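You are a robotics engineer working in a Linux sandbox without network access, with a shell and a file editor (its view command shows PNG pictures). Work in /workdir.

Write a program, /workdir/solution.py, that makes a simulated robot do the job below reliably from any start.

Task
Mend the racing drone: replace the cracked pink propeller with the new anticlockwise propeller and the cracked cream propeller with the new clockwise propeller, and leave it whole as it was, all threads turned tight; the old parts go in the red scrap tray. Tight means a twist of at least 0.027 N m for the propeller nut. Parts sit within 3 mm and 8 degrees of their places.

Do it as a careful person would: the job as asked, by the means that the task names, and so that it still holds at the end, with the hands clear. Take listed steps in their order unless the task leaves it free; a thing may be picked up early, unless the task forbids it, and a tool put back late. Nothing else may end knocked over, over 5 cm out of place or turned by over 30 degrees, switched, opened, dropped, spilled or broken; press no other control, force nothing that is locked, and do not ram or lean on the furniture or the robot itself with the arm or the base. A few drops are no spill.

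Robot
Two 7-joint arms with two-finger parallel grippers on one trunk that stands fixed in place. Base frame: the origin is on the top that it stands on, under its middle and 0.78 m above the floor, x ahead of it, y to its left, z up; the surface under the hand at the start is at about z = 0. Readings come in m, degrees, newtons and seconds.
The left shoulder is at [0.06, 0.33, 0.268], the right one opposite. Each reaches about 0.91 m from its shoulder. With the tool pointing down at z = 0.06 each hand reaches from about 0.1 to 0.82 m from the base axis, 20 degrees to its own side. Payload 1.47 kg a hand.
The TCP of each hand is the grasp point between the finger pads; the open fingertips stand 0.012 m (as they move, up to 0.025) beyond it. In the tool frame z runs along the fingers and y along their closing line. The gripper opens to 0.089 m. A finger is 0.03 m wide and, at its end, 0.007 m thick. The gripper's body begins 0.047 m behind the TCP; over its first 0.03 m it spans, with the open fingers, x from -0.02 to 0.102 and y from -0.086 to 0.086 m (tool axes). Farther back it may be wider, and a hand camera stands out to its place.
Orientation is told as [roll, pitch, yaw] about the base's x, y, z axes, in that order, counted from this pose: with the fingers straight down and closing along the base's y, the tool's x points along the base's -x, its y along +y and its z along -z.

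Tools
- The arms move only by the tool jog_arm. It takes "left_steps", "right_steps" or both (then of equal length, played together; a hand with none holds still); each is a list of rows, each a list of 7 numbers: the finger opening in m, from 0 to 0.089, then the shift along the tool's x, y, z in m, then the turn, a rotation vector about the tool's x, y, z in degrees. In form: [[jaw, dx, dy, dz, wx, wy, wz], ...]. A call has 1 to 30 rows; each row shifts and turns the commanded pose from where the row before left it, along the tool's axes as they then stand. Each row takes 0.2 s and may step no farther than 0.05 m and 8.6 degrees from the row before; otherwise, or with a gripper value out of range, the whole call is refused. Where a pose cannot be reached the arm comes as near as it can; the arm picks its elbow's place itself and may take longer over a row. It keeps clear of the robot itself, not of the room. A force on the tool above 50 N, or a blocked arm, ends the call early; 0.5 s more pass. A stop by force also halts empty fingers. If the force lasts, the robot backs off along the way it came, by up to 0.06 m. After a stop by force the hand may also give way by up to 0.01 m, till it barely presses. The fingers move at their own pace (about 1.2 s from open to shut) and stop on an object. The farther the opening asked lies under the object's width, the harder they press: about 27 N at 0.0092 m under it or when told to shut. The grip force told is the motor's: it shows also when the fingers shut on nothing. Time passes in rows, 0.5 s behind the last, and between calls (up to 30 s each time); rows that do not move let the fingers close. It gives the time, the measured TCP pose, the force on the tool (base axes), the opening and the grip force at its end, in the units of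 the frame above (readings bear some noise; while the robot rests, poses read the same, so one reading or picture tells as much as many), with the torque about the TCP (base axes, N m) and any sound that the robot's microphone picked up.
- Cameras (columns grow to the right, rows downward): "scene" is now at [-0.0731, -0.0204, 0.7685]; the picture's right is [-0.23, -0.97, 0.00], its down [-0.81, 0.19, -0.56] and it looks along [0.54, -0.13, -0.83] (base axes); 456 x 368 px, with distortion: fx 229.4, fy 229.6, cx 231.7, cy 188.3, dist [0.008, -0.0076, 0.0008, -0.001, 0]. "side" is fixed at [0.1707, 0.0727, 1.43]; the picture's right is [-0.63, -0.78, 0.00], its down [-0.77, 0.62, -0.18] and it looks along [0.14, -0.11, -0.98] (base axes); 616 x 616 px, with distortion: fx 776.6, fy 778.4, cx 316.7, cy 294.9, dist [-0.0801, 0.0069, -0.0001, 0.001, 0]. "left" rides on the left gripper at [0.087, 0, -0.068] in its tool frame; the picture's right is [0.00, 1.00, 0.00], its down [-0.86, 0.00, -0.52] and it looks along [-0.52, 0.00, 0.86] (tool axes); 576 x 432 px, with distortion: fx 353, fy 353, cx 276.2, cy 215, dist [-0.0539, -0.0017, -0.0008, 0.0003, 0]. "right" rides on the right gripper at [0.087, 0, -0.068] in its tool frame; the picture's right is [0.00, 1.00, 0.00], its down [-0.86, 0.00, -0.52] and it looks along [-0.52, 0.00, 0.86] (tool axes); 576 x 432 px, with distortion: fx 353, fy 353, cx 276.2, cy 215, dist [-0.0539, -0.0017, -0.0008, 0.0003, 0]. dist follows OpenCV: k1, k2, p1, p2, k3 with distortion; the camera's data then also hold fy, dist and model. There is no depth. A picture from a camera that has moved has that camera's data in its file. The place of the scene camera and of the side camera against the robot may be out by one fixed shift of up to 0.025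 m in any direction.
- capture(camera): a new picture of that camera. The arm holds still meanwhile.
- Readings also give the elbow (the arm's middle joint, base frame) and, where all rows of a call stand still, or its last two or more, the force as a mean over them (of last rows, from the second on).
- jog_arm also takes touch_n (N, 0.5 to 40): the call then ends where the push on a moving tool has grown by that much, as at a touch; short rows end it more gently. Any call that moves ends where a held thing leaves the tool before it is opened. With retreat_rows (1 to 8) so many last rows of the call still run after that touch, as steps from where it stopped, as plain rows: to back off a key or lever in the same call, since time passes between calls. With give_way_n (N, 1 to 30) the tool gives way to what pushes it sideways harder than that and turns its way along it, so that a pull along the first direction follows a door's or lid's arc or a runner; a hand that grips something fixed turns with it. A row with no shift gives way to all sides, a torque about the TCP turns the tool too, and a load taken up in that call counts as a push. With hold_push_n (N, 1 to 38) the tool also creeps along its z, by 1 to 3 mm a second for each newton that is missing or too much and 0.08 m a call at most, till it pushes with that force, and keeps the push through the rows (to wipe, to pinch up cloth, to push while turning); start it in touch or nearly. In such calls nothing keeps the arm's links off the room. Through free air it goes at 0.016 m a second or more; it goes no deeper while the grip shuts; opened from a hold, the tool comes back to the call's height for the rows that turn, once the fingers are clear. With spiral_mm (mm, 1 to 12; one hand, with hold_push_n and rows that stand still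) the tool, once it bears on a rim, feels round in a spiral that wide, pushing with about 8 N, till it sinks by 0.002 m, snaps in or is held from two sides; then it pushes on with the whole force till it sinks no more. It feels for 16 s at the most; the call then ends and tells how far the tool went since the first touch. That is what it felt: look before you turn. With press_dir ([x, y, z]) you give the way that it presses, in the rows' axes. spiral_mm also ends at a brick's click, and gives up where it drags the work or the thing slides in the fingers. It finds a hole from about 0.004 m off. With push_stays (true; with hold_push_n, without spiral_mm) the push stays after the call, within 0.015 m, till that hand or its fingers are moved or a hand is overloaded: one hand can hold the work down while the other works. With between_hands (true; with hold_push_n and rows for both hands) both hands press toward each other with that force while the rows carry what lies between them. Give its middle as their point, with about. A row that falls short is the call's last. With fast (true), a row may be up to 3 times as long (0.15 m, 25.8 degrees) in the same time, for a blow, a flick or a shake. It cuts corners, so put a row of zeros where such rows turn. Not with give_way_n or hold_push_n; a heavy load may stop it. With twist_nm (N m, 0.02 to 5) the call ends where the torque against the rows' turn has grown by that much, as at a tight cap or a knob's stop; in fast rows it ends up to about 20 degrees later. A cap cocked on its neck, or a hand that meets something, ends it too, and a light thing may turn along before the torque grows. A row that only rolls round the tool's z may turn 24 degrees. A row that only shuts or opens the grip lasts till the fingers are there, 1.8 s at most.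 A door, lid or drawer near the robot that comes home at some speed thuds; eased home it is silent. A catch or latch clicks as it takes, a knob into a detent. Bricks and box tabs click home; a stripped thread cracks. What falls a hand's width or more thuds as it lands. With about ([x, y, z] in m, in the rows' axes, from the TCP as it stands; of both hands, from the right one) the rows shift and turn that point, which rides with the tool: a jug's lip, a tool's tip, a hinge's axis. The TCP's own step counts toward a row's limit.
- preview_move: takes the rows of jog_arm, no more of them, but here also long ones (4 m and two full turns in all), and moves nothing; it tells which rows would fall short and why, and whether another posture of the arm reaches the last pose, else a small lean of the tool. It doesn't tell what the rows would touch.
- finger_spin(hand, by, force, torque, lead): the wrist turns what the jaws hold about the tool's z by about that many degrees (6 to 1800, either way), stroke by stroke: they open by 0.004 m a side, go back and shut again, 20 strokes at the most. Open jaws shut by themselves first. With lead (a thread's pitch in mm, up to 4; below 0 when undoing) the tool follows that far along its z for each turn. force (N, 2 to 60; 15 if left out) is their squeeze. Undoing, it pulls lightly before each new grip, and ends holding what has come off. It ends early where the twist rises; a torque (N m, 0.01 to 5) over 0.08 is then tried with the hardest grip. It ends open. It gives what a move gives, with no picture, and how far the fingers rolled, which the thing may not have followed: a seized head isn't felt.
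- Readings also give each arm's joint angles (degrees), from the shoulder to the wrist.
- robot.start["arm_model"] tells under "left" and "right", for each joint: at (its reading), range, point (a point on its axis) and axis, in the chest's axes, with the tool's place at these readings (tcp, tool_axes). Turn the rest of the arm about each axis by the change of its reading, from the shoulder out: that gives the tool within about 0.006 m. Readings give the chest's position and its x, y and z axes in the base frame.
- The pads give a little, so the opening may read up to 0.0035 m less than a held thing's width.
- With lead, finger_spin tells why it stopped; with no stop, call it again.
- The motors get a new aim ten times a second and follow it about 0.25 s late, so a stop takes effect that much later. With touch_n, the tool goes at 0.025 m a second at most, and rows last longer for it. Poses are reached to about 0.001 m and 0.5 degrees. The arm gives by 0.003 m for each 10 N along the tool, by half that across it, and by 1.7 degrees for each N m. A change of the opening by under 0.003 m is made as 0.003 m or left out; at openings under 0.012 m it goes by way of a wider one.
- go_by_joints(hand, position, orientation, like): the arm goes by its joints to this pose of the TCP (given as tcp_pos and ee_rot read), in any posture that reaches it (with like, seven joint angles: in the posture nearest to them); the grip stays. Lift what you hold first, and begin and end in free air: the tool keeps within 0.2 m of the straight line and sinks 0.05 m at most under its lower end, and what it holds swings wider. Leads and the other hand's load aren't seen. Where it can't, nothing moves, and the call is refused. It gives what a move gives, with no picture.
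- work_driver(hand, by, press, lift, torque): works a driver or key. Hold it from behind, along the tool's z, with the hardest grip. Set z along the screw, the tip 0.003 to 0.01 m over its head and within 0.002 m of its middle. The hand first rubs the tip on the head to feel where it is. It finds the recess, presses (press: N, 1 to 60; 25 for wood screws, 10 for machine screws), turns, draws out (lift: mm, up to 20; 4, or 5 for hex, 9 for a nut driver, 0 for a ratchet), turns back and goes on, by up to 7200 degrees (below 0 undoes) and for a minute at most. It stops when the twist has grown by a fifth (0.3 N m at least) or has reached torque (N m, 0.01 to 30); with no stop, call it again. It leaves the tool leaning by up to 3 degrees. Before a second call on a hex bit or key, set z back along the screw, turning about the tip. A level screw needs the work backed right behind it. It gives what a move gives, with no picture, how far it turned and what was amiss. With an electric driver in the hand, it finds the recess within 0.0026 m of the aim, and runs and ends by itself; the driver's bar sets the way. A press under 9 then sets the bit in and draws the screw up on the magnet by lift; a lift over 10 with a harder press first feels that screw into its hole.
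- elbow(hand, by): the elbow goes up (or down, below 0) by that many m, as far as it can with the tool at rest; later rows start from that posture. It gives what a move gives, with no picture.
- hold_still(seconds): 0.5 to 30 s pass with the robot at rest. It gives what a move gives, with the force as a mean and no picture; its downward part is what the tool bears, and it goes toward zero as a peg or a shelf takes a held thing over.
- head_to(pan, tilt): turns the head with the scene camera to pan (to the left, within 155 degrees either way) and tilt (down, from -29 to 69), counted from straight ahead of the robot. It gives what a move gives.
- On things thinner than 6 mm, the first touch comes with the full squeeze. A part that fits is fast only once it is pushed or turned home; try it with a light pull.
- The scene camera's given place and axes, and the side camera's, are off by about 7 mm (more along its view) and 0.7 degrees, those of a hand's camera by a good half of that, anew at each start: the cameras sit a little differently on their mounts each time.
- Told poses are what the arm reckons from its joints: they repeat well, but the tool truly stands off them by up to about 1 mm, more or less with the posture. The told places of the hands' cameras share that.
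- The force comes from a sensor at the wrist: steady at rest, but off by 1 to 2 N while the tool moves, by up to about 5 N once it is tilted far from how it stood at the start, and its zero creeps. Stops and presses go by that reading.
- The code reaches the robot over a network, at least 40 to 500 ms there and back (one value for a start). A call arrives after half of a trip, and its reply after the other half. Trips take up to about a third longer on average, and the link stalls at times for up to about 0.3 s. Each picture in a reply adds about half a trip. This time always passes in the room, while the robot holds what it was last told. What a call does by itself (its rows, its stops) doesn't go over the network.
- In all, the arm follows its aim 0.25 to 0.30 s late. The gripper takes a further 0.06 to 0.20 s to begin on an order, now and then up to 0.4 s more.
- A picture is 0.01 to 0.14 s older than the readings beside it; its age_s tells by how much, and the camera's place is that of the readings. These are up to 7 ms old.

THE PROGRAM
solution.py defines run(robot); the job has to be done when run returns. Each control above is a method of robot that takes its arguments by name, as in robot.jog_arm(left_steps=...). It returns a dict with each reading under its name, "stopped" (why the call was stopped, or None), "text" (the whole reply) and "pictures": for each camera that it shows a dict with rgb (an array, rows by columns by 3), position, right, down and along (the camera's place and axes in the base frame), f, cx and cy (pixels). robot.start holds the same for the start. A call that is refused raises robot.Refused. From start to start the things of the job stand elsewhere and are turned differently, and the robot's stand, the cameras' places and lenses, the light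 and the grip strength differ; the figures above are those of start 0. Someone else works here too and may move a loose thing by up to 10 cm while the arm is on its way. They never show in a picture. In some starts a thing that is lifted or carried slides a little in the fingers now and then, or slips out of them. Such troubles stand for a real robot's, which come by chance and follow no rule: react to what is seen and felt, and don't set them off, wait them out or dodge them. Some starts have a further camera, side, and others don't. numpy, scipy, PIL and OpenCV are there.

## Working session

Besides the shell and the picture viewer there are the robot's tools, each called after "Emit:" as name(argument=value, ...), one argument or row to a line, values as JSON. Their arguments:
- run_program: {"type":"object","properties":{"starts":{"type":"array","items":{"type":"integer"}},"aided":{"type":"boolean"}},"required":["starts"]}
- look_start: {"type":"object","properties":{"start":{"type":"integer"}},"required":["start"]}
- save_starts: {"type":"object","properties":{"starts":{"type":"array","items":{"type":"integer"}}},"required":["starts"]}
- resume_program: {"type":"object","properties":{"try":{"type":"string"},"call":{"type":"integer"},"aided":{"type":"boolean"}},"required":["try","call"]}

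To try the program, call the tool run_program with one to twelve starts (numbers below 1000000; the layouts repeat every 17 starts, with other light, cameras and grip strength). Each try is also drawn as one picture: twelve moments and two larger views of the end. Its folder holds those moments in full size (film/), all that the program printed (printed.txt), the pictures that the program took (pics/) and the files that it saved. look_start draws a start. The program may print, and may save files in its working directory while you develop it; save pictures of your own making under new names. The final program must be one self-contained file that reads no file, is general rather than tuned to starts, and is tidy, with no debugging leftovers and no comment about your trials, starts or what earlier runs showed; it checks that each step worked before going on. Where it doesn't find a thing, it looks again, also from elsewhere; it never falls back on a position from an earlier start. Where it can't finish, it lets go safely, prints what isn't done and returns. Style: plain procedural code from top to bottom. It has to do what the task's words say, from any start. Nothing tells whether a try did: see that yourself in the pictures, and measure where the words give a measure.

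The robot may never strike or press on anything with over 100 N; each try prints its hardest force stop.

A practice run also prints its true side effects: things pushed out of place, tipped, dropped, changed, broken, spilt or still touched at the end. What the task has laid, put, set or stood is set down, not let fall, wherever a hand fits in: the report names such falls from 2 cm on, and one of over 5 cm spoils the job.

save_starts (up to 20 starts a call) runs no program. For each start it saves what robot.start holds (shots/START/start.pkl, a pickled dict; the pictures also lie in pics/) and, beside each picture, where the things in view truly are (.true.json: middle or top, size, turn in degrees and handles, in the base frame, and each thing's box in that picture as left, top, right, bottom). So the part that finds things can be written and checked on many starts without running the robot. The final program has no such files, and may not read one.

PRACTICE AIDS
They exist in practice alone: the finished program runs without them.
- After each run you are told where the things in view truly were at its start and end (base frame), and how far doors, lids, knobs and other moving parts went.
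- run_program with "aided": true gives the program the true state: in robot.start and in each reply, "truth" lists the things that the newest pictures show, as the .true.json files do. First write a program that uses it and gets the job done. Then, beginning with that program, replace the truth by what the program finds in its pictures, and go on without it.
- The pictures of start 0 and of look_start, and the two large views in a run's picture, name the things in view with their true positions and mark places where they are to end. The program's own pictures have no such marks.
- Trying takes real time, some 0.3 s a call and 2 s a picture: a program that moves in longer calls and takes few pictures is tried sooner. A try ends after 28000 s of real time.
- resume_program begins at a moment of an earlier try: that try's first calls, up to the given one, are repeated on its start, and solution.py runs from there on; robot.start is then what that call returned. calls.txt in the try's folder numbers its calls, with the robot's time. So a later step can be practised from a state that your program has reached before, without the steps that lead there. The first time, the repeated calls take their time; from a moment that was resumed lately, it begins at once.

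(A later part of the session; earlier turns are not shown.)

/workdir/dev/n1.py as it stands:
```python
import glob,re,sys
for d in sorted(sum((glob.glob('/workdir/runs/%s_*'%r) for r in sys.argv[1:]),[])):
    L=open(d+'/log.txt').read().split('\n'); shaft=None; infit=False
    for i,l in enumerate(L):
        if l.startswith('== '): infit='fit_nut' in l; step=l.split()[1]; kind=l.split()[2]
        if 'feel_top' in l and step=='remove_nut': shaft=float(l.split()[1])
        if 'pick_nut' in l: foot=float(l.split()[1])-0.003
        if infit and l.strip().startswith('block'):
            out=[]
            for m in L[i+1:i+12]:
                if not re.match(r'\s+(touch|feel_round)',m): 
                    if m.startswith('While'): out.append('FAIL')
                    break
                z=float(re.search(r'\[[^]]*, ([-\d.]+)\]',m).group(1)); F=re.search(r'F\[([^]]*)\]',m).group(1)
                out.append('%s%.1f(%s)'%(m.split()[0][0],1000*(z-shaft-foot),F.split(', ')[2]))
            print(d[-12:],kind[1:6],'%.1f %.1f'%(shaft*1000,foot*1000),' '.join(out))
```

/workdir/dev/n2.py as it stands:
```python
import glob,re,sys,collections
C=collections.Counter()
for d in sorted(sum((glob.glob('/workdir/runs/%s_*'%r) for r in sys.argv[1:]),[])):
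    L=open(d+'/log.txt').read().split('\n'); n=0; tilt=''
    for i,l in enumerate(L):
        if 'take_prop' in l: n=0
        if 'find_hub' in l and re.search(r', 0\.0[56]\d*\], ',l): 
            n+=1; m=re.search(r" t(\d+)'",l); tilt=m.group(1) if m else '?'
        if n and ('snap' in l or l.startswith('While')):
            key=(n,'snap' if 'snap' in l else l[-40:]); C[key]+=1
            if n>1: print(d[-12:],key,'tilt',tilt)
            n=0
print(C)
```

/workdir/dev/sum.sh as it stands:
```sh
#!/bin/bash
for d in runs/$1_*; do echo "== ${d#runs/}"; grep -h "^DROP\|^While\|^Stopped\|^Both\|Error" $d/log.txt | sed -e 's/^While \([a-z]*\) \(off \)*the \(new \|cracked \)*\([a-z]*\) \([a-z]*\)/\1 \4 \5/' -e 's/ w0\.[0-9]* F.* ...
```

Emit:
run_program(
  starts=[209,205,311,312,313,316,317,318,319,322],
  aided=true,
)

```text
start 209: the program ran to its end; ended at 974 s after 422 calls; force stops 0; side effects: none; picture: runs/055_start209/film.png
truly, at the start (base frame, m): clockwise propeller middle [0.461, -0.05, 0.035], turned -90.0 degrees; anticlockwise propeller middle [0.514, 0.279, 0.024], turned -64.0 degrees; anticlockwise propeller middle [0.332, -0.046, 0.035], turned -90.0 degrees; clockwise propeller middle [0.569, 0.16, 0.024], turned -64.0 degrees; propeller nut middle [0.472, -0.056, 0.041], turned -90.0 degrees; propeller nut middle [0.473, -0.234, 0.041], turned -90.0 degrees; propeller nut middle [0.336, -0.058, 0.041], turned -90.0 degrees; propeller nut middle [0.339, -0.237, 0.041], turned -90.0 degrees; cracked pink propeller middle [0.483, -0.238, 0.035], turned -90.0 degrees; cracked cream propeller middle [0.346, -0.228, 0.035], turned -90.0 degrees; red scrap tray top [0.295, -0.505, 0.004], turned -90.0 degrees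; front left motor middle [0.339, -0.237, 0.022], turned to -0.0 degrees (shut 0.0, open 360.0); battery connector middle [0.415, -0.11, 0.055], turned to 67.1 degrees (shut 0.0, open 82.0); rear right motor middle [0.472, -0.056, 0.022], turned to -0.0 degrees (shut 0.0, open 360.0); rear left motor middle [0.473, -0.234, 0.022], turned to -0.0 degrees (shut 0.0, open 360.0); racing drone middle [0.403, -0.147, 0.047], turned -90.0 degrees
truly, at the end (base frame, m): clockwise propeller middle [0.455, -0.057, 0.035], turned -90.0 degrees; anticlockwise propeller middle [0.456, -0.237, 0.035], turned 90.0 degrees; anticlockwise propeller middle [0.326, -0.053, 0.035], turned -90.0 degrees; clockwise propeller middle [0.343, -0.247, 0.035], turned -151.0 degrees; propeller nut middle [0.465, -0.064, 0.041], turned -90.0 degrees; propeller nut middle [0.466, -0.242, 0.041], turned -32.0 degrees; propeller nut middle [0.329, -0.065, 0.041], turned -90.0 degrees; propeller nut middle [0.332, -0.244, 0.041], turned -20.0 degrees; cracked pink propeller middle [0.292, -0.491, 0.008], turned 170.0 degrees; cracked cream propeller middle [0.294, -0.47, 0.015], turned -41.0 degrees; red scrap tray top [0.295, -0.505, 0.004], turned -90.0 degrees; spare arm middle [0.289, 0.545, 0.005], turned -90.0 degrees; spare arm middle [0.317, 0.545, 0.005], turned -90.0 degrees; spare parts tray middle [0.327, 0.545, 0.009], turned -90.0 degrees; front left motor middle [0.332, -0.244, 0.022], turned to 47.5 degrees (shut 0.0, open 360.0); spare motor middle [0.355, 0.553, 0.02], turned -110.0 degrees
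truly, parts that move: front left motor turns from 0 (shut) to 360 (open) degrees: -0 at the start, -0.1 to 113 on the way, 47.5 at the end; battery connector turns from 0 (shut) to 82 (open) degrees: 67.1 at the start, 67.1 to 67.1 on the way, 67.1 at the end; rear right motor turns from 0 (shut) to 360 (open) degrees: -0 at the start, -0 to -0 on the way, -0 at the end; rear left motor turns from 0 (shut) to 360 (open) degrees: -0 at the start, -39.7 to 44.4 on the way, 27.5 at the end; front right motor turns from 0 (shut) to 360 (open) degrees: -0 at the start, -0 to -0 on the way, 0 at the end; second screw box lid turns from 0 (shut) to 150 (open) degrees: -0 at the start, -0 to -0 on the way, -0 at the end; first screw box lid turns from 0 (shut) to 150 (open) degrees: -0 at the start, -0 to -0 on the way, -0 at the end; third screw box lid turns from 0 (shut) to 150 (open) degrees: -0 at the start, -0 to -0 on the way, -0 at the end

start 205: the program ran to its end; ended at 966 s after 424 calls; force stops 0; side effects: none; picture: runs/055_start205/film.png
truly, at the start (base frame, m): clockwise propeller middle [0.461, -0.15, 0.035], turned -90.0 degrees; anticlockwise propeller middle [0.552, 0.17, 0.024], turned -73.0 degrees; anticlockwise propeller middle [0.332, -0.146, 0.035], turned -90.0 degrees; clockwise propeller middle [0.588, 0.044, 0.024], turned -73.0 degrees; propeller nut middle [0.472, -0.156, 0.041], turned -90.0 degrees; propeller nut middle [0.473, -0.334, 0.041], turned -90.0 degrees; propeller nut middle [0.339, -0.337, 0.041], turned -90.0 degrees; cracked pink propeller middle [0.483, -0.338, 0.035], turned -90.0 degrees; cracked cream propeller middle [0.346, -0.328, 0.035], turned -90.0 degrees; red scrap tray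 top [0.295, -0.605, 0.004], turned -90.0 degrees; rear right motor middle [0.472, -0.156, 0.022], turned to -0.0 degrees (shut 0.0, open 360.0); first screw box lid middle [0.555, -0.088, 0.01], turned to -0.0 degrees (shut 0.0, open 150.0); battery connector middle [0.415, -0.21, 0.055], turned to 67.1 degrees (shut 0.0, open 82.0); second screw box lid middle [0.555, -0.128, 0.01], turned to -0.0 degrees (shut 0.0, open 150.0); front right motor middle [0.336, -0.158, 0.022], turned to -0.0 degrees (shut 0.0, open 360.0); coiled cable middle [0.688, -0.494, 0.467], turned -4.0 degrees
truly, at the end (base frame, m): clockwise propeller middle [0.461, -0.14, 0.035], turned -89.0 degrees; anticlockwise propeller middle [0.467, -0.32, 0.035], turned 92.0 degrees; anticlockwise propeller middle [0.332, -0.139, 0.035], turned -89.0 degrees; clockwise propeller middle [0.354, -0.331, 0.035], turned -147.0 degrees; propeller nut middle [0.472, -0.146, 0.041], turned -89.0 degrees; propeller nut middle [0.477, -0.324, 0.041], turned 10.0 degrees; propeller nut middle [0.336, -0.151, 0.041], turned -89.0 degrees; propeller nut middle [0.343, -0.33, 0.041], turned -11.0 degrees; cracked pink propeller middle [0.29, -0.589, 0.008], turned 171.0 degrees; cracked cream propeller middle [0.295, -0.566, 0.015], turned -41.0 degrees; red scrap tray top [0.295, -0.605, 0.004], turned -90.0 degrees; front left motor middle [0.343, -0.33, 0.022], turned to 49.6 degrees (shut 0.0, open 360.0); spare arm middle [0.289, 0.445, 0.005], turned -90.0 degrees; spare motor middle [0.362, 0.497, 0.02], turned -35.0 degrees; spare arm middle [0.317, 0.445, 0.005], turned -90.0 degrees; spare parts tray middle [0.327, 0.445, 0.009], turned -90.0 degrees
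truly, parts that move: rear right motor turns from 0 (shut) to 360 (open) degrees: -0 at the start, -0 to -0 on the way, -0 at the end; first screw box lid turns from 0 (shut) to 150 (open) degrees: -0 at the start, -0 to -0 on the way, -0 at the end; battery connector turns from 0 (shut) to 82 (open) degrees: 67.1 at the start, 67.1 to 67.1 on the way, 67.1 at the end; second screw box lid turns from 0 (shut) to 150 (open) degrees: -0 at the start, -0 to -0 on the way, -0 at the end; front right motor turns from 0 (shut) to 360 (open) degrees: -0 at the start, -0 to -0 on the way, 0 at the end; front left motor turns from 0 (shut) to 360 (open) degrees: -0 at the start, -10.1 to 104 on the way, 49.6 at the end; rear left motor turns from 0 (shut) to 360 (open) degrees: -0 at the start, -26 to 53.1 on the way, 35.6 at the end; third screw box lid turns from 0 (shut) to 150 (open) degrees: -0 at the start, -0 to -0 on the way, -0 at the end

start 311: the program ran to its end; ended at 950 s after 424 calls; force stops 0; side effects: none; picture: runs/055_start311/film.png
truly, at the start (base frame, m): clockwise propeller middle [0.461, -0.05, 0.035], turned -90.0 degrees; anticlockwise propeller middle [0.514, 0.279, 0.024], turned -64.0 degrees; anticlockwise propeller middle [0.332, -0.046, 0.035], turned -90.0 degrees; clockwise propeller middle [0.569, 0.16, 0.024], turned -64.0 degrees; propeller nut middle [0.472, -0.056, 0.041], turned -90.0 degrees; propeller nut middle [0.473, -0.234, 0.041], turned -90.0 degrees; propeller nut middle [0.336, -0.058, 0.041], turned -90.0 degrees; cracked pink propeller middle [0.483, -0.238, 0.035], turned -90.0 degrees; cracked cream propeller middle [0.346, -0.228, 0.035], turned -90.0 degrees; red scrap tray top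 [0.295, -0.505, 0.004], turned -90.0 degrees; soldering iron cord middle [0.485, -0.627, 0.037]; red scrap tray middle [0.295, -0.505, 0.013], turned -90.0 degrees; soldering iron middle [0.663, -0.542, 0.113], turned -91.0 degrees; drinking glass middle [0.606, -0.438, 0.052], turned -90.0 degrees; battery connector middle [0.415, -0.11, 0.055], turned to 67.1 degrees (shut 0.0, open 82.0); rear right motor middle [0.472, -0.056, 0.022], turned to -0.0 degrees (shut 0.0, open 360.0)
truly, at the end (base frame, m): clockwise propeller middle [0.458, -0.053, 0.035], turned -86.0 degrees; anticlockwise propeller middle [0.471, -0.233, 0.035], turned 95.0 degrees; anticlockwise propeller middle [0.329, -0.057, 0.035], turned -86.0 degrees; clockwise propeller middle [0.359, -0.25, 0.035], turned -153.0 degrees; propeller nut middle [0.469, -0.059, 0.041], turned -86.0 degrees; propeller nut middle [0.481, -0.236, 0.041], turned -33.0 degrees; propeller nut middle [0.333, -0.07, 0.041], turned -86.0 degrees; propeller nut middle [0.348, -0.248, 0.041], turned -29.0 degrees; cracked pink propeller middle [0.293, -0.492, 0.008], turned 172.0 degrees; cracked cream propeller middle [0.294, -0.469, 0.015], turned -44.0 degrees; red scrap tray top [0.295, -0.505, 0.004], turned -90.0 degrees; spare arm middle [0.289, 0.545, 0.005], turned -90.0 degrees; spare arm middle [0.317, 0.545, 0.005], turned -90.0 degrees; spare parts tray middle [0.327, 0.545, 0.009], turned -90.0 degrees; front left motor middle [0.348, -0.248, 0.022], turned to 26.0 degrees (shut 0.0, open 360.0); spare motor middle [0.355, 0.553, 0.02], turned -110.0 degrees
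truly, parts that move: battery connector turns from 0 (shut) to 82 (open) degrees: 67.1 at the start, 67.1 to 67.1 on the way, 67.1 at the end; rear right motor turns from 0 (shut) to 360 (open) degrees: -0 at the start, -0 to -0 on the way, -0 at the end; front left motor turns from 0 (shut) to 360 (open) degrees: -0 at the start, -9.3 to 98.7 on the way, 26 at the end; rear left motor turns from 0 (shut) to 360 (open) degrees: -0 at the start, -40 to 85.2 on the way, 68.9 at the end; front right motor turns from 0 (shut) to 360 (open) degrees: -0 at the start, -0 to -0 on the way, -0 at the end; second screw box lid turns from 0 (shut) to 150 (open) degrees: -0 at the start, -0 to -0 on the way, -0 at the end; third screw box lid turns from 0 (shut) to 150 (open) degrees: -0 at the start, -0 to -0 on the way, -0 at the end; first screw box lid turns from 0 (shut) to 150 (open) degrees: -0 at the start, -0 to -0 on the way, -0 at the end

start 312: the program ran to its end; ended at 1018 s after 423 calls; force stops 0; side effects: none; picture: runs/055_start312/film.png
truly, at the start (base frame, m): clockwise propeller middle [0.461, -0.15, 0.035], turned -90.0 degrees; anticlockwise propeller middle [0.5, 0.169, 0.024], turned -90.0 degrees; anticlockwise propeller middle [0.332, -0.146, 0.035], turned -90.0 degrees; clockwise propeller middle [0.498, 0.038, 0.024], turned -90.0 degrees; propeller nut middle [0.472, -0.156, 0.041], turned -90.0 degrees; propeller nut middle [0.473, -0.334, 0.041], turned -90.0 degrees; cracked pink propeller middle [0.483, -0.338, 0.035], turned -90.0 degrees; cracked cream propeller middle [0.346, -0.328, 0.035], turned -90.0 degrees; red scrap tray top [0.295, -0.605, 0.004], turned -90.0 degrees; coiled cable middle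 [0.688, -0.494, 0.467], turned -4.0 degrees; drinking glass middle [0.605, -0.538, 0.052], turned -90.0 degrees; rear right motor middle [0.472, -0.156, 0.022], turned to -0.0 degrees (shut 0.0, open 360.0); battery connector middle [0.415, -0.21, 0.055], turned to 67.1 degrees (shut 0.0, open 82.0); soldering iron middle [0.663, -0.642, 0.113], turned -91.0 degrees; rear left motor middle [0.473, -0.334, 0.022], turned to -0.0 degrees (shut 0.0, open 360.0); first screw box lid middle [0.555, -0.088, 0.01], turned to -0.0 degrees (shut 0.0, open 150.0)
truly, at the end (base frame, m): clockwise propeller middle [0.456, -0.153, 0.035], turned -91.0 degrees; anticlockwise propeller middle [0.473, -0.333, 0.035], turned -41.0 degrees; anticlockwise propeller middle [0.327, -0.146, 0.035], turned -91.0 degrees; clockwise propeller middle [0.34, -0.34, 0.035], turned -150.0 degrees; propeller nut middle [0.466, -0.16, 0.041], turned -91.0 degrees; propeller nut middle [0.463, -0.338, 0.041], turned -66.0 degrees; propeller nut middle [0.33, -0.159, 0.041], turned -91.0 degrees; propeller nut middle [0.329, -0.338, 0.041], turned -39.0 degrees; cracked pink propeller middle [0.29, -0.59, 0.008], turned 171.0 degrees; cracked cream propeller middle [0.295, -0.569, 0.015], turned -42.0 degrees; red scrap tray top [0.295, -0.605, 0.004], turned -90.0 degrees; front left motor middle [0.329, -0.338, 0.022], turned to 49.6 degrees (shut 0.0, open 360.0); spare arm middle [0.289, 0.445, 0.005], turned -90.0 degrees; spare motor middle [0.362, 0.497, 0.02], turned -35.0 degrees; spare arm middle [0.317, 0.445, 0.005], turned -90.0 degrees; spare parts tray middle [0.327, 0.445, 0.009], turned -90.0 degrees
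truly, parts that move: rear right motor turns from 0 (shut) to 360 (open) degrees: -0 at the start, -0 to -0 on the way, 0 at the end; battery connector turns from 0 (shut) to 82 (open) degrees: 67.1 at the start, 67.1 to 67.1 on the way, 67.1 at the end; rear left motor turns from 0 (shut) to 360 (open) degrees: -0 at the start, -41 to 29.3 on the way, -7.1 at the end; first screw box lid turns from 0 (shut) to 150 (open) degrees: -0 at the start, -0 to -0 on the way, -0 at the end; front left motor turns from 0 (shut) to 360 (open) degrees: -0 at the start, -8.9 to 113.7 on the way, 49.6 at the end; front right motor turns from 0 (shut) to 360 (open) degrees: -0 at the start, -0 to -0 on the way, 0 at the end; second screw box lid turns from 0 (shut) to 150 (open) degrees: -0 at the start, -0 to -0 on the way, -0 at the end; third screw box lid turns from 0 (shut) to 150 (open) degrees: -0 at the start, -0 to -0 on the way, -0 at the end

start 313: the program ran to its end; ended at 1096 s after 424 calls; force stops 0; side effects: none; picture: runs/055_start313/film.png
truly, at the start (base frame, m): clockwise propeller middle [0.461, -0.1, 0.035], turned -90.0 degrees; anticlockwise propeller middle [0.527, 0.221, 0.024], turned -100.0 degrees; anticlockwise propeller middle [0.332, -0.096, 0.035], turned -90.0 degrees; clockwise propeller middle [0.502, 0.093, 0.024], turned -100.0 degrees; propeller nut middle [0.472, -0.106, 0.041], turned -90.0 degrees; propeller nut middle [0.473, -0.284, 0.041], turned -90.0 degrees; propeller nut middle [0.339, -0.287, 0.041], turned -90.0 degrees; cracked pink propeller middle [0.483, -0.288, 0.035], turned -90.0 degrees; cracked cream propeller middle [0.346, -0.278, 0.035], turned -90.0 degrees; red scrap tray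 top [0.295, -0.555, 0.004], turned -90.0 degrees; coiled cable middle [0.688, -0.444, 0.467], turned -4.0 degrees; battery connector middle [0.415, -0.16, 0.055], turned to 67.1 degrees (shut 0.0, open 82.0); rear right motor middle [0.472, -0.106, 0.022], turned to -0.0 degrees (shut 0.0, open 360.0); drinking glass middle [0.606, -0.488, 0.052], turned -90.0 degrees; soldering iron middle [0.663, -0.592, 0.113], turned -91.0 degrees; first screw box lid middle [0.555, -0.037, 0.01], turned to -0.0 degrees (shut 0.0, open 150.0)
truly, at the end (base frame, m): clockwise propeller middle [0.457, -0.098, 0.035], turned -85.0 degrees; anticlockwise propeller middle [0.493, -0.275, 0.035], turned -35.0 degrees; anticlockwise propeller middle [0.328, -0.105, 0.035], turned -85.0 degrees; clockwise propeller middle [0.362, -0.298, 0.035], turned -153.0 degrees; propeller nut middle [0.468, -0.104, 0.041], turned -85.0 degrees; propeller nut middle [0.484, -0.281, 0.041], turned 13.0 degrees; propeller nut middle [0.333, -0.117, 0.041], turned -85.0 degrees; propeller nut middle [0.351, -0.295, 0.041], turned -33.0 degrees; cracked pink propeller middle [0.294, -0.541, 0.008], turned 171.0 degrees; cracked cream propeller middle [0.296, -0.519, 0.015], turned -45.0 degrees; red scrap tray top [0.295, -0.555, 0.004], turned -90.0 degrees; spare arm middle [0.289, 0.495, 0.005], turned -90.0 degrees; spare arm middle [0.317, 0.495, 0.005], turned -90.0 degrees; front left motor middle [0.351, -0.295, 0.022], turned to -13.2 degrees (shut 0.0, open 360.0); spare parts tray middle [0.327, 0.495, 0.009], turned -90.0 degrees; spare motor middle [0.362, 0.547, 0.02], turned -35.0 degrees
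truly, parts that move: battery connector turns from 0 (shut) to 82 (open) degrees: 67.1 at the start, 67.1 to 67.1 on the way, 67.1 at the end; rear right motor turns from 0 (shut) to 360 (open) degrees: -0 at the start, -0 to -0 on the way, -0 at the end; first screw box lid turns from 0 (shut) to 150 (open) degrees: -0 at the start, -0 to -0 on the way, -0 at the end; front left motor turns from 0 (shut) to 360 (open) degrees: -0 at the start, -45.5 to 56.9 on the way, -13.2 at the end; front right motor turns from 0 (shut) to 360 (open) degrees: -0 at the start, -0 to -0 on the way, -0 at the end; rear left motor turns from 0 (shut) to 360 (open) degrees: -0 at the start, -20.8 to 74.7 on the way, 47.6 at the end; third screw box lid turns from 0 (shut) to 150 (open) degrees: -0 at the start, -0 to -0 on the way, -0 at the end; second screw box lid turns from 0 (shut) to 150 (open) degrees: -0 at the start, -0 to -0 on the way, -0 at the end

start 316: the program ran to its end; ended at 1365 s after 544 calls; force stops 0; side effects: none; picture: runs/055_start316/film.png
truly, at the start (base frame, m): clockwise propeller middle [0.461, -0.05, 0.035], turned -90.0 degrees; anticlockwise propeller middle [0.508, 0.271, 0.024], turned -59.0 degrees; anticlockwise propeller middle [0.332, -0.046, 0.035], turned -90.0 degrees; clockwise propeller middle [0.574, 0.158, 0.024], turned -59.0 degrees; propeller nut middle [0.472, -0.056, 0.041], turned -90.0 degrees; propeller nut middle [0.473, -0.234, 0.041], turned -90.0 degrees; propeller nut middle [0.339, -0.237, 0.041], turned -90.0 degrees; cracked pink propeller middle [0.483, -0.238, 0.035], turned -90.0 degrees; cracked cream propeller middle [0.346, -0.228, 0.035], turned -90.0 degrees; coiled cable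 middle [0.688, -0.394, 0.467], turned -4.0 degrees; battery connector middle [0.415, -0.11, 0.055], turned to 67.1 degrees (shut 0.0, open 82.0); soldering iron middle [0.663, -0.542, 0.113], turned -91.0 degrees; rear right motor middle [0.472, -0.056, 0.022], turned to -0.0 degrees (shut 0.0, open 360.0); drinking glass middle [0.605, -0.438, 0.052], turned -90.0 degrees; second screw box lid middle [0.555, -0.028, 0.01], turned to -0.0 degrees (shut 0.0, open 150.0); first screw box lid middle [0.555, 0.012, 0.01], turned to -0.0 degrees (shut 0.0, open 150.0)
truly, at the end (base frame, m): clockwise propeller middle [0.451, -0.042, 0.035], turned -81.0 degrees; anticlockwise propeller middle [0.482, -0.219, 0.035], turned 96.0 degrees; anticlockwise propeller middle [0.323, -0.059, 0.035], turned -81.0 degrees; clockwise propeller middle [0.372, -0.248, 0.035], turned -147.0 degrees; propeller nut middle [0.462, -0.047, 0.041], turned -81.0 degrees; propeller nut middle [0.492, -0.222, 0.041], turned -18.0 degrees; propeller nut middle [0.328, -0.071, 0.041], turned -80.0 degrees; propeller nut middle [0.361, -0.247, 0.041], turned -23.0 degrees; cracked pink propeller middle [0.293, -0.49, 0.008], turned 172.0 degrees; cracked cream propeller middle [0.297, -0.469, 0.015], turned -45.0 degrees; red scrap tray top [0.295, -0.505, 0.004], turned -90.0 degrees; spare arm middle [0.289, 0.545, 0.005], turned -90.0 degrees; spare arm middle [0.317, 0.545, 0.005], turned -90.0 degrees; spare parts tray middle [0.327, 0.545, 0.009], turned -90.0 degrees; front left motor middle [0.361, -0.247, 0.022], turned to 45.0 degrees (shut 0.0, open 360.0); spare motor middle [0.355, 0.553, 0.02], turned -110.0 degrees
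truly, parts that move: battery connector turns from 0 (shut) to 82 (open) degrees: 67.1 at the start, 67.1 to 67.1 on the way, 67.1 at the end; rear right motor turns from 0 (shut) to 360 (open) degrees: -0 at the start, -0 to -0 on the way, -0 at the end; second screw box lid turns from 0 (shut) to 150 (open) degrees: -0 at the start, -0 to -0 on the way, -0 at the end; first screw box lid turns from 0 (shut) to 150 (open) degrees: -0 at the start, -0 to -0 on the way, -0 at the end; front left motor turns from 0 (shut) to 360 (open) degrees: -0 at the start, -0 to 109.9 on the way, 45 at the end; front right motor turns from 0 (shut) to 360 (open) degrees: -0 at the start, -0 to -0 on the way, 0 at the end; rear left motor turns from 0 (shut) to 360 (open) degrees: -0 at the start, -40.7 to 86.9 on the way, 69.8 at the end; third screw box lid turns from 0 (shut) to 150 (open) degrees: -0 at the start, -0 to -0 on the way, -0 at the end

start 317: the program ran to its end; ended at 963 s after 427 calls; force stops 0; side effects: none; picture: runs/055_start317/film.png
truly, at the start (base frame, m): clockwise propeller middle [0.461, -0.1, 0.035], turned -90.0 degrees; anticlockwise propeller middle [0.506, 0.226, 0.024], turned -85.0 degrees; anticlockwise propeller middle [0.332, -0.096, 0.035], turned -90.0 degrees; clockwise propeller middle [0.514, 0.095, 0.024], turned -85.0 degrees; propeller nut middle [0.472, -0.106, 0.041], turned -90.0 degrees; propeller nut middle [0.473, -0.284, 0.041], turned -90.0 degrees; propeller nut middle [0.336, -0.108, 0.041], turned -90.0 degrees; propeller nut middle [0.339, -0.287, 0.041], turned -90.0 degrees; cracked pink propeller middle [0.483, -0.288, 0.035], turned -90.0 degrees; cracked cream propeller middle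 [0.346, -0.278, 0.035], turned -90.0 degrees; red scrap tray top [0.295, -0.555, 0.004], turned -90.0 degrees; red scrap tray middle [0.295, -0.555, 0.013], turned -90.0 degrees; soldering iron middle [0.663, -0.592, 0.113], turned -91.0 degrees; soldering iron cord middle [0.485, -0.677, 0.037]; coiled cable middle [0.688, -0.444, 0.467], turned -4.0 degrees; drinking glass middle [0.605, -0.488, 0.052], turned -90.0 degrees
truly, at the end (base frame, m): clockwise propeller middle [0.454, -0.107, 0.035], turned -93.0 degrees; anticlockwise propeller middle [0.465, -0.286, 0.035], turned -41.0 degrees; anticlockwise propeller middle [0.326, -0.095, 0.035], turned -93.0 degrees; clockwise propeller middle [0.332, -0.29, 0.035], turned -156.0 degrees; propeller nut middle [0.465, -0.113, 0.041], turned -93.0 degrees; propeller nut middle [0.455, -0.291, 0.041], turned 62.0 degrees; propeller nut middle [0.329, -0.108, 0.041], turned -93.0 degrees; propeller nut middle [0.321, -0.287, 0.041], turned -27.0 degrees; cracked pink propeller middle [0.29, -0.541, 0.008], turned 170.0 degrees; cracked cream propeller middle [0.296, -0.518, 0.015], turned -40.0 degrees; red scrap tray top [0.295, -0.555, 0.004], turned -90.0 degrees; spare arm middle [0.289, 0.495, 0.005], turned -90.0 degrees; spare arm middle [0.317, 0.495, 0.005], turned -90.0 degrees; front left motor middle [0.321, -0.287, 0.022], turned to 55.2 degrees (shut 0.0, open 360.0); spare parts tray middle [0.327, 0.495, 0.009], turned -90.0 degrees; spare motor middle [0.362, 0.547, 0.02], turned -35.0 degrees
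truly, parts that move: battery connector turns from 0 (shut) to 82 (open) degrees: 67.1 at the start, 67.1 to 67.1 on the way, 67.1 at the end; front left motor turns from 0 (shut) to 360 (open) degrees: -0 at the start, -0.5 to 115.6 on the way, 55.2 at the end; front right motor turns from 0 (shut) to 360 (open) degrees: -0 at the start, -0 to -0 on the way, 0 at the end; rear left motor turns from 0 (shut) to 360 (open) degrees: -0 at the start, -39.8 to 80.3 on the way, 52.7 at the end; rear right motor turns from 0 (shut) to 360 (open) degrees: 0 at the start, 0 to 0 on the way, 0 at the end; second screw box lid turns from 0 (shut) to 150 (open) degrees: -0 at the start, -0 to -0 on the way, -0 at the end; third screw box lid turns from 0 (shut) to 150 (open) degrees: -0 at the start, -0 to -0 on the way, -0 at the end; first screw box lid turns from 0 (shut) to 150 (open) degrees: -0 at the start, -0 to -0 on the way, -0 at the end

start 318: the program ran to its end; ended at 1065 s after 444 calls; force stops 0; side effects: none; picture: runs/055_start318/film.png
truly, at the start (base frame, m): clockwise propeller middle [0.461, -0.15, 0.035], turned -90.0 degrees; anticlockwise propeller middle [0.554, 0.169, 0.024], turned -102.0 degrees; anticlockwise propeller middle [0.332, -0.146, 0.035], turned -90.0 degrees; clockwise propeller middle [0.523, 0.042, 0.024], turned -102.0 degrees; propeller nut middle [0.472, -0.156, 0.041], turned -90.0 degrees; propeller nut middle [0.473, -0.334, 0.041], turned -90.0 degrees; propeller nut middle [0.336, -0.158, 0.041], turned -90.0 degrees; propeller nut middle [0.339, -0.337, 0.041], turned -90.0 degrees; cracked pink propeller middle [0.483, -0.338, 0.035], turned -90.0 degrees; cracked cream propeller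 middle [0.346, -0.328, 0.035], turned -90.0 degrees; red scrap tray top [0.295, -0.605, 0.004], turned -90.0 degrees; rear right motor middle [0.472, -0.156, 0.022], turned to -0.0 degrees (shut 0.0, open 360.0); first screw box lid middle [0.555, -0.087, 0.01], turned to -0.0 degrees (shut 0.0, open 150.0); battery connector middle [0.415, -0.21, 0.055], turned to 67.1 degrees (shut 0.0, open 82.0); second screw box lid middle [0.555, -0.127, 0.01], turned to -0.0 degrees (shut 0.0, open 150.0); front right motor middle [0.336, -0.158, 0.022], turned to -0.0 degrees (shut 0.0, open 360.0)
truly, at the end (base frame, m): clockwise propeller middle [0.457, -0.141, 0.035], turned -86.0 degrees; anticlockwise propeller middle [0.492, -0.319, 0.035], turned -37.0 degrees; anticlockwise propeller middle [0.329, -0.146, 0.035], turned -86.0 degrees; clockwise propeller middle [0.36, -0.338, 0.035], turned -149.0 degrees; propeller nut middle [0.468, -0.147, 0.041], turned -86.0 degrees; propeller nut middle [0.482, -0.324, 0.041], turned -1.0 degrees; propeller nut middle [0.333, -0.158, 0.041], turned -86.0 degrees; propeller nut middle [0.349, -0.337, 0.041], turned -35.0 degrees; cracked pink propeller middle [0.29, -0.59, 0.008], turned 170.0 degrees; cracked cream propeller middle [0.297, -0.567, 0.015], turned -40.0 degrees; red scrap tray top [0.295, -0.605, 0.004], turned -90.0 degrees; front left motor middle [0.349, -0.337, 0.022], turned to 43.9 degrees (shut 0.0, open 360.0); spare arm middle [0.289, 0.445, 0.005], turned -90.0 degrees; spare motor middle [0.362, 0.497, 0.02], turned -35.0 degrees; spare arm middle [0.317, 0.445, 0.005], turned -90.0 degrees; spare parts tray middle [0.327, 0.445, 0.009], turned -90.0 degrees
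truly, parts that move: rear right motor turns from 0 (shut) to 360 (open) degrees: -0 at the start, -0 to -0 on the way, -0 at the end; first screw box lid turns from 0 (shut) to 150 (open) degrees: -0 at the start, -0 to -0 on the way, -0 at the end; battery connector turns from 0 (shut) to 82 (open) degrees: 67.1 at the start, 67.1 to 67.1 on the way, 67.1 at the end; second screw box lid turns from 0 (shut) to 150 (open) degrees: -0 at the start, -0 to -0 on the way, -0 at the end; front right motor turns from 0 (shut) to 360 (open) degrees: -0 at the start, -0 to -0 on the way, -0 at the end; front left motor turns from 0 (shut) to 360 (open) degrees: -0 at the start, -13.8 to 100.2 on the way, 43.9 at the end; rear left motor turns from 0 (shut) to 360 (open) degrees: -0 at the start, -26 to 60.1 on the way, 31.2 at the end; third screw box lid turns from 0 (shut) to 150 (open) degrees: -0 at the start, -0 to -0 on the way, -0 at the end

start 319: the program ran to its end; ended at 1161 s after 486 calls; force stops 0; side effects: none; picture: runs/055_start319/film.png
truly, at the start (base frame, m): clockwise propeller middle [0.461, -0.05, 0.035], turned -90.0 degrees; anticlockwise propeller middle [0.486, 0.276, 0.024], turned -81.0 degrees; anticlockwise propeller middle [0.332, -0.046, 0.035], turned -90.0 degrees; clockwise propeller middle [0.505, 0.147, 0.024], turned -81.0 degrees; propeller nut middle [0.472, -0.056, 0.041], turned -90.0 degrees; propeller nut middle [0.473, -0.234, 0.041], turned -90.0 degrees; propeller nut middle [0.336, -0.058, 0.041], turned -90.0 degrees; propeller nut middle [0.339, -0.237, 0.041], turned -90.0 degrees; cracked pink propeller middle [0.483, -0.238, 0.035], turned -90.0 degrees; cracked cream propeller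 middle [0.346, -0.228, 0.035], turned -90.0 degrees; red scrap tray top [0.295, -0.505, 0.004], turned -90.0 degrees; battery connector middle [0.415, -0.11, 0.055], turned to 67.1 degrees (shut 0.0, open 82.0); front left motor middle [0.339, -0.237, 0.022], turned to -0.0 degrees (shut 0.0, open 360.0); rear left motor middle [0.473, -0.234, 0.022], turned to -0.0 degrees (shut 0.0, open 360.0); red scrap tray middle [0.295, -0.505, 0.013], turned -90.0 degrees; front right motor middle [0.336, -0.058, 0.022], turned to -0.0 degrees (shut 0.0, open 360.0)
truly, at the end (base frame, m): clockwise propeller middle [0.456, -0.049, 0.035], turned -91.0 degrees; anticlockwise propeller middle [0.454, -0.229, 0.035], turned 89.0 degrees; anticlockwise propeller middle [0.327, -0.043, 0.035], turned -91.0 degrees; clockwise propeller middle [0.341, -0.236, 0.035], turned -152.0 degrees; propeller nut middle [0.466, -0.056, 0.041], turned -91.0 degrees; propeller nut middle [0.464, -0.234, 0.041], turned -36.0 degrees; propeller nut middle [0.33, -0.055, 0.041], turned -91.0 degrees; propeller nut middle [0.33, -0.234, 0.041], turned -34.0 degrees; cracked pink propeller middle [0.291, -0.489, 0.008], turned 167.0 degrees; cracked cream propeller middle [0.296, -0.469, 0.015], turned -40.0 degrees; red scrap tray top [0.295, -0.505, 0.004], turned -90.0 degrees; spare arm middle [0.289, 0.545, 0.005], turned -90.0 degrees; spare arm middle [0.317, 0.545, 0.005], turned -90.0 degrees; spare parts tray middle [0.327, 0.545, 0.009], turned -90.0 degrees; front left motor middle [0.33, -0.234, 0.022], turned to 37.8 degrees (shut 0.0, open 360.0); spare motor middle [0.355, 0.553, 0.02], turned -110.0 degrees
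truly, parts that move: battery connector turns from 0 (shut) to 82 (open) degrees: 67.1 at the start, 67.1 to 67.1 on the way, 67.1 at the end; front left motor turns from 0 (shut) to 360 (open) degrees: -0 at the start, -1.6 to 118.1 on the way, 37.8 at the end; rear left motor turns from 0 (shut) to 360 (open) degrees: -0 at the start, -57.2 to 32.4 on the way, -16.1 at the end; front right motor turns from 0 (shut) to 360 (open) degrees: -0 at the start, -0 to -0 on the way, 0 at the end; rear right motor turns from 0 (shut) to 360 (open) degrees: 0 at the start, 0 to 0 on the way, 0 at the end; second screw box lid turns from 0 (shut) to 150 (open) degrees: -0 at the start, -0 to -0 on the way, -0 at the end; third screw box lid turns from 0 (shut) to 150 (open) degrees: -0 at the start, -0 to -0 on the way, -0 at the end; first screw box lid turns from 0 (shut) to 150 (open) degrees: -0 at the start, -0 to -0 on the way, -0 at the end

start 322: the program ran to its end; ended at 1359 s after 435 calls; force stops 0; side effects: none; picture: runs/055_start322/film.png
truly, at the start (base frame, m): clockwise propeller middle [0.411, -0.2, 0.035], turned -90.0 degrees; anticlockwise propeller middle [0.451, 0.123, 0.024], turned -71.0 degrees; anticlockwise propeller middle [0.282, -0.196, 0.035], turned -90.0 degrees; clockwise propeller middle [0.491, -0.001, 0.024], turned -71.0 degrees; propeller nut middle [0.422, -0.206, 0.041], turned -90.0 degrees; propeller nut middle [0.423, -0.384, 0.041], turned -90.0 degrees; propeller nut middle [0.286, -0.208, 0.041], turned -90.0 degrees; propeller nut middle [0.289, -0.387, 0.041], turned -90.0 degrees; cracked pink propeller middle [0.433, -0.388, 0.035], turned -90.0 degrees; cracked cream propeller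 middle [0.296, -0.378, 0.035], turned -90.0 degrees; red scrap tray top [0.245, -0.655, 0.004], turned -90.0 degrees; propeller stand middle [0.451, 0.051, 0.015], turned -71.0 degrees; first screw box lid middle [0.505, -0.138, 0.01], turned to -0.0 degrees (shut 0.0, open 150.0); spare nut middle [0.334, 0.077, 0.006], turned -43.0 degrees; second screw box lid middle [0.505, -0.178, 0.01], turned to -0.0 degrees (shut 0.0, open 150.0); spare nut middle [0.313, 0.062, 0.006], turned -67.0 degrees
truly, at the end (base frame, m): clockwise propeller middle [0.411, -0.194, 0.035], turned -88.0 degrees; anticlockwise propeller middle [0.418, -0.374, 0.035], turned 91.0 degrees; anticlockwise propeller middle [0.282, -0.194, 0.035], turned -88.0 degrees; clockwise propeller middle [0.306, -0.389, 0.035], turned -157.0 degrees; propeller nut middle [0.422, -0.2, 0.041], turned -88.0 degrees; propeller nut middle [0.429, -0.378, 0.041], turned 8.0 degrees; propeller nut middle [0.286, -0.207, 0.041], turned -88.0 degrees; propeller nut middle [0.295, -0.385, 0.041], turned -57.0 degrees; cracked pink propeller middle [0.242, -0.64, 0.008], turned 170.0 degrees; cracked cream propeller middle [0.248, -0.617, 0.015], turned -41.0 degrees; red scrap tray top [0.245, -0.655, 0.004], turned -90.0 degrees; front left motor middle [0.295, -0.385, 0.022], turned to 53.5 degrees (shut 0.0, open 360.0); spare motor middle [0.312, 0.447, 0.02], turned -35.0 degrees; flight battery middle [0.367, 0.55, 0.019], turned -90.0 degrees; spare arm middle [0.239, 0.395, 0.005], turned -90.0 degrees; spare motor middle [0.305, 0.403, 0.02], turned -110.0 degrees
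truly, parts that move: first screw box lid turns from 0 (shut) to 150 (open) degrees: -0 at the start, -0 to -0 on the way, -0 at the end; second screw box lid turns from 0 (shut) to 150 (open) degrees: -0 at the start, -0 to -0 on the way, -0 at the end; battery connector turns from 0 (shut) to 82 (open) degrees: 67.1 at the start, 67.1 to 67.2 on the way, 67.2 at the end; front left motor turns from 0 (shut) to 360 (open) degrees: -0 at the start, -0.1 to 127.4 on the way, 53.5 at the end; front right motor turns from 0 (shut) to 360 (open) degrees: -0 at the start, -0 to -0 on the way, 0 at the end; rear left motor turns from 0 (shut) to 360 (open) degrees: -0 at the start, -33.6 to 59.9 on the way, 41.5 at the end; rear right motor turns from 0 (shut) to 360 (open) degrees: 0 at the start, 0 to 0 on the way, 0 at the end; third screw box lid turns from 0 (shut) to 150 (open) degrees: -0 at the start, -0 to -0 on the way, -0 at the end
```

```bash
cd /workdir; dev/sum.sh 055; python dev/n1.py 055; python dev/n2.py 055
```

```text
== 055_start205
  Both props are replaced and their nuts are tight.
== 055_start209
  Both props are replaced and their nuts are tight.
== 055_start311
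  Both props are replaced and their nuts are tight.
== 055_start312
  Both props are replaced and their nuts are tight.
== 055_start313
  Both props are replaced and their nuts are tight.
== 055_start316
  fitting pink prop: prop slipped out of fingers.
  fitting pink prop: fingers do not get hold of prop.
  fitting pink prop: prop slipped out of fingers.
  Both props are replaced and their nuts are tight.
== 055_start317
  Both props are replaced and their nuts are tight.
== 055_start318
  scrapping pink prop: prop slipped out of fingers.
  Both props are replaced and their nuts are tight.
== 055_start319
  fitting pink prop: prop slipped out of fingers.
  Both props are replaced and their nuts are tight.
== 055_start322
  Both props are replaced and their nuts are tight.
055_start316 (2, 'snap') tilt 2
055_start319 (2, 'snap') tilt 3
Counter({(1, 'snap'): 18, (2, 'snap'): 2})Traceback (most recent call last):
  File "/workdir/dev/n1.py", line 15, in <module>
    out.append('%s%.1f(%s)'%(m.split()[0][0],1000*(z-shaft-foot),F.split(', ')[2]))
                                                           ^^^^
NameError: name 'foot' is not defined. Did you mean: 'float'?
```

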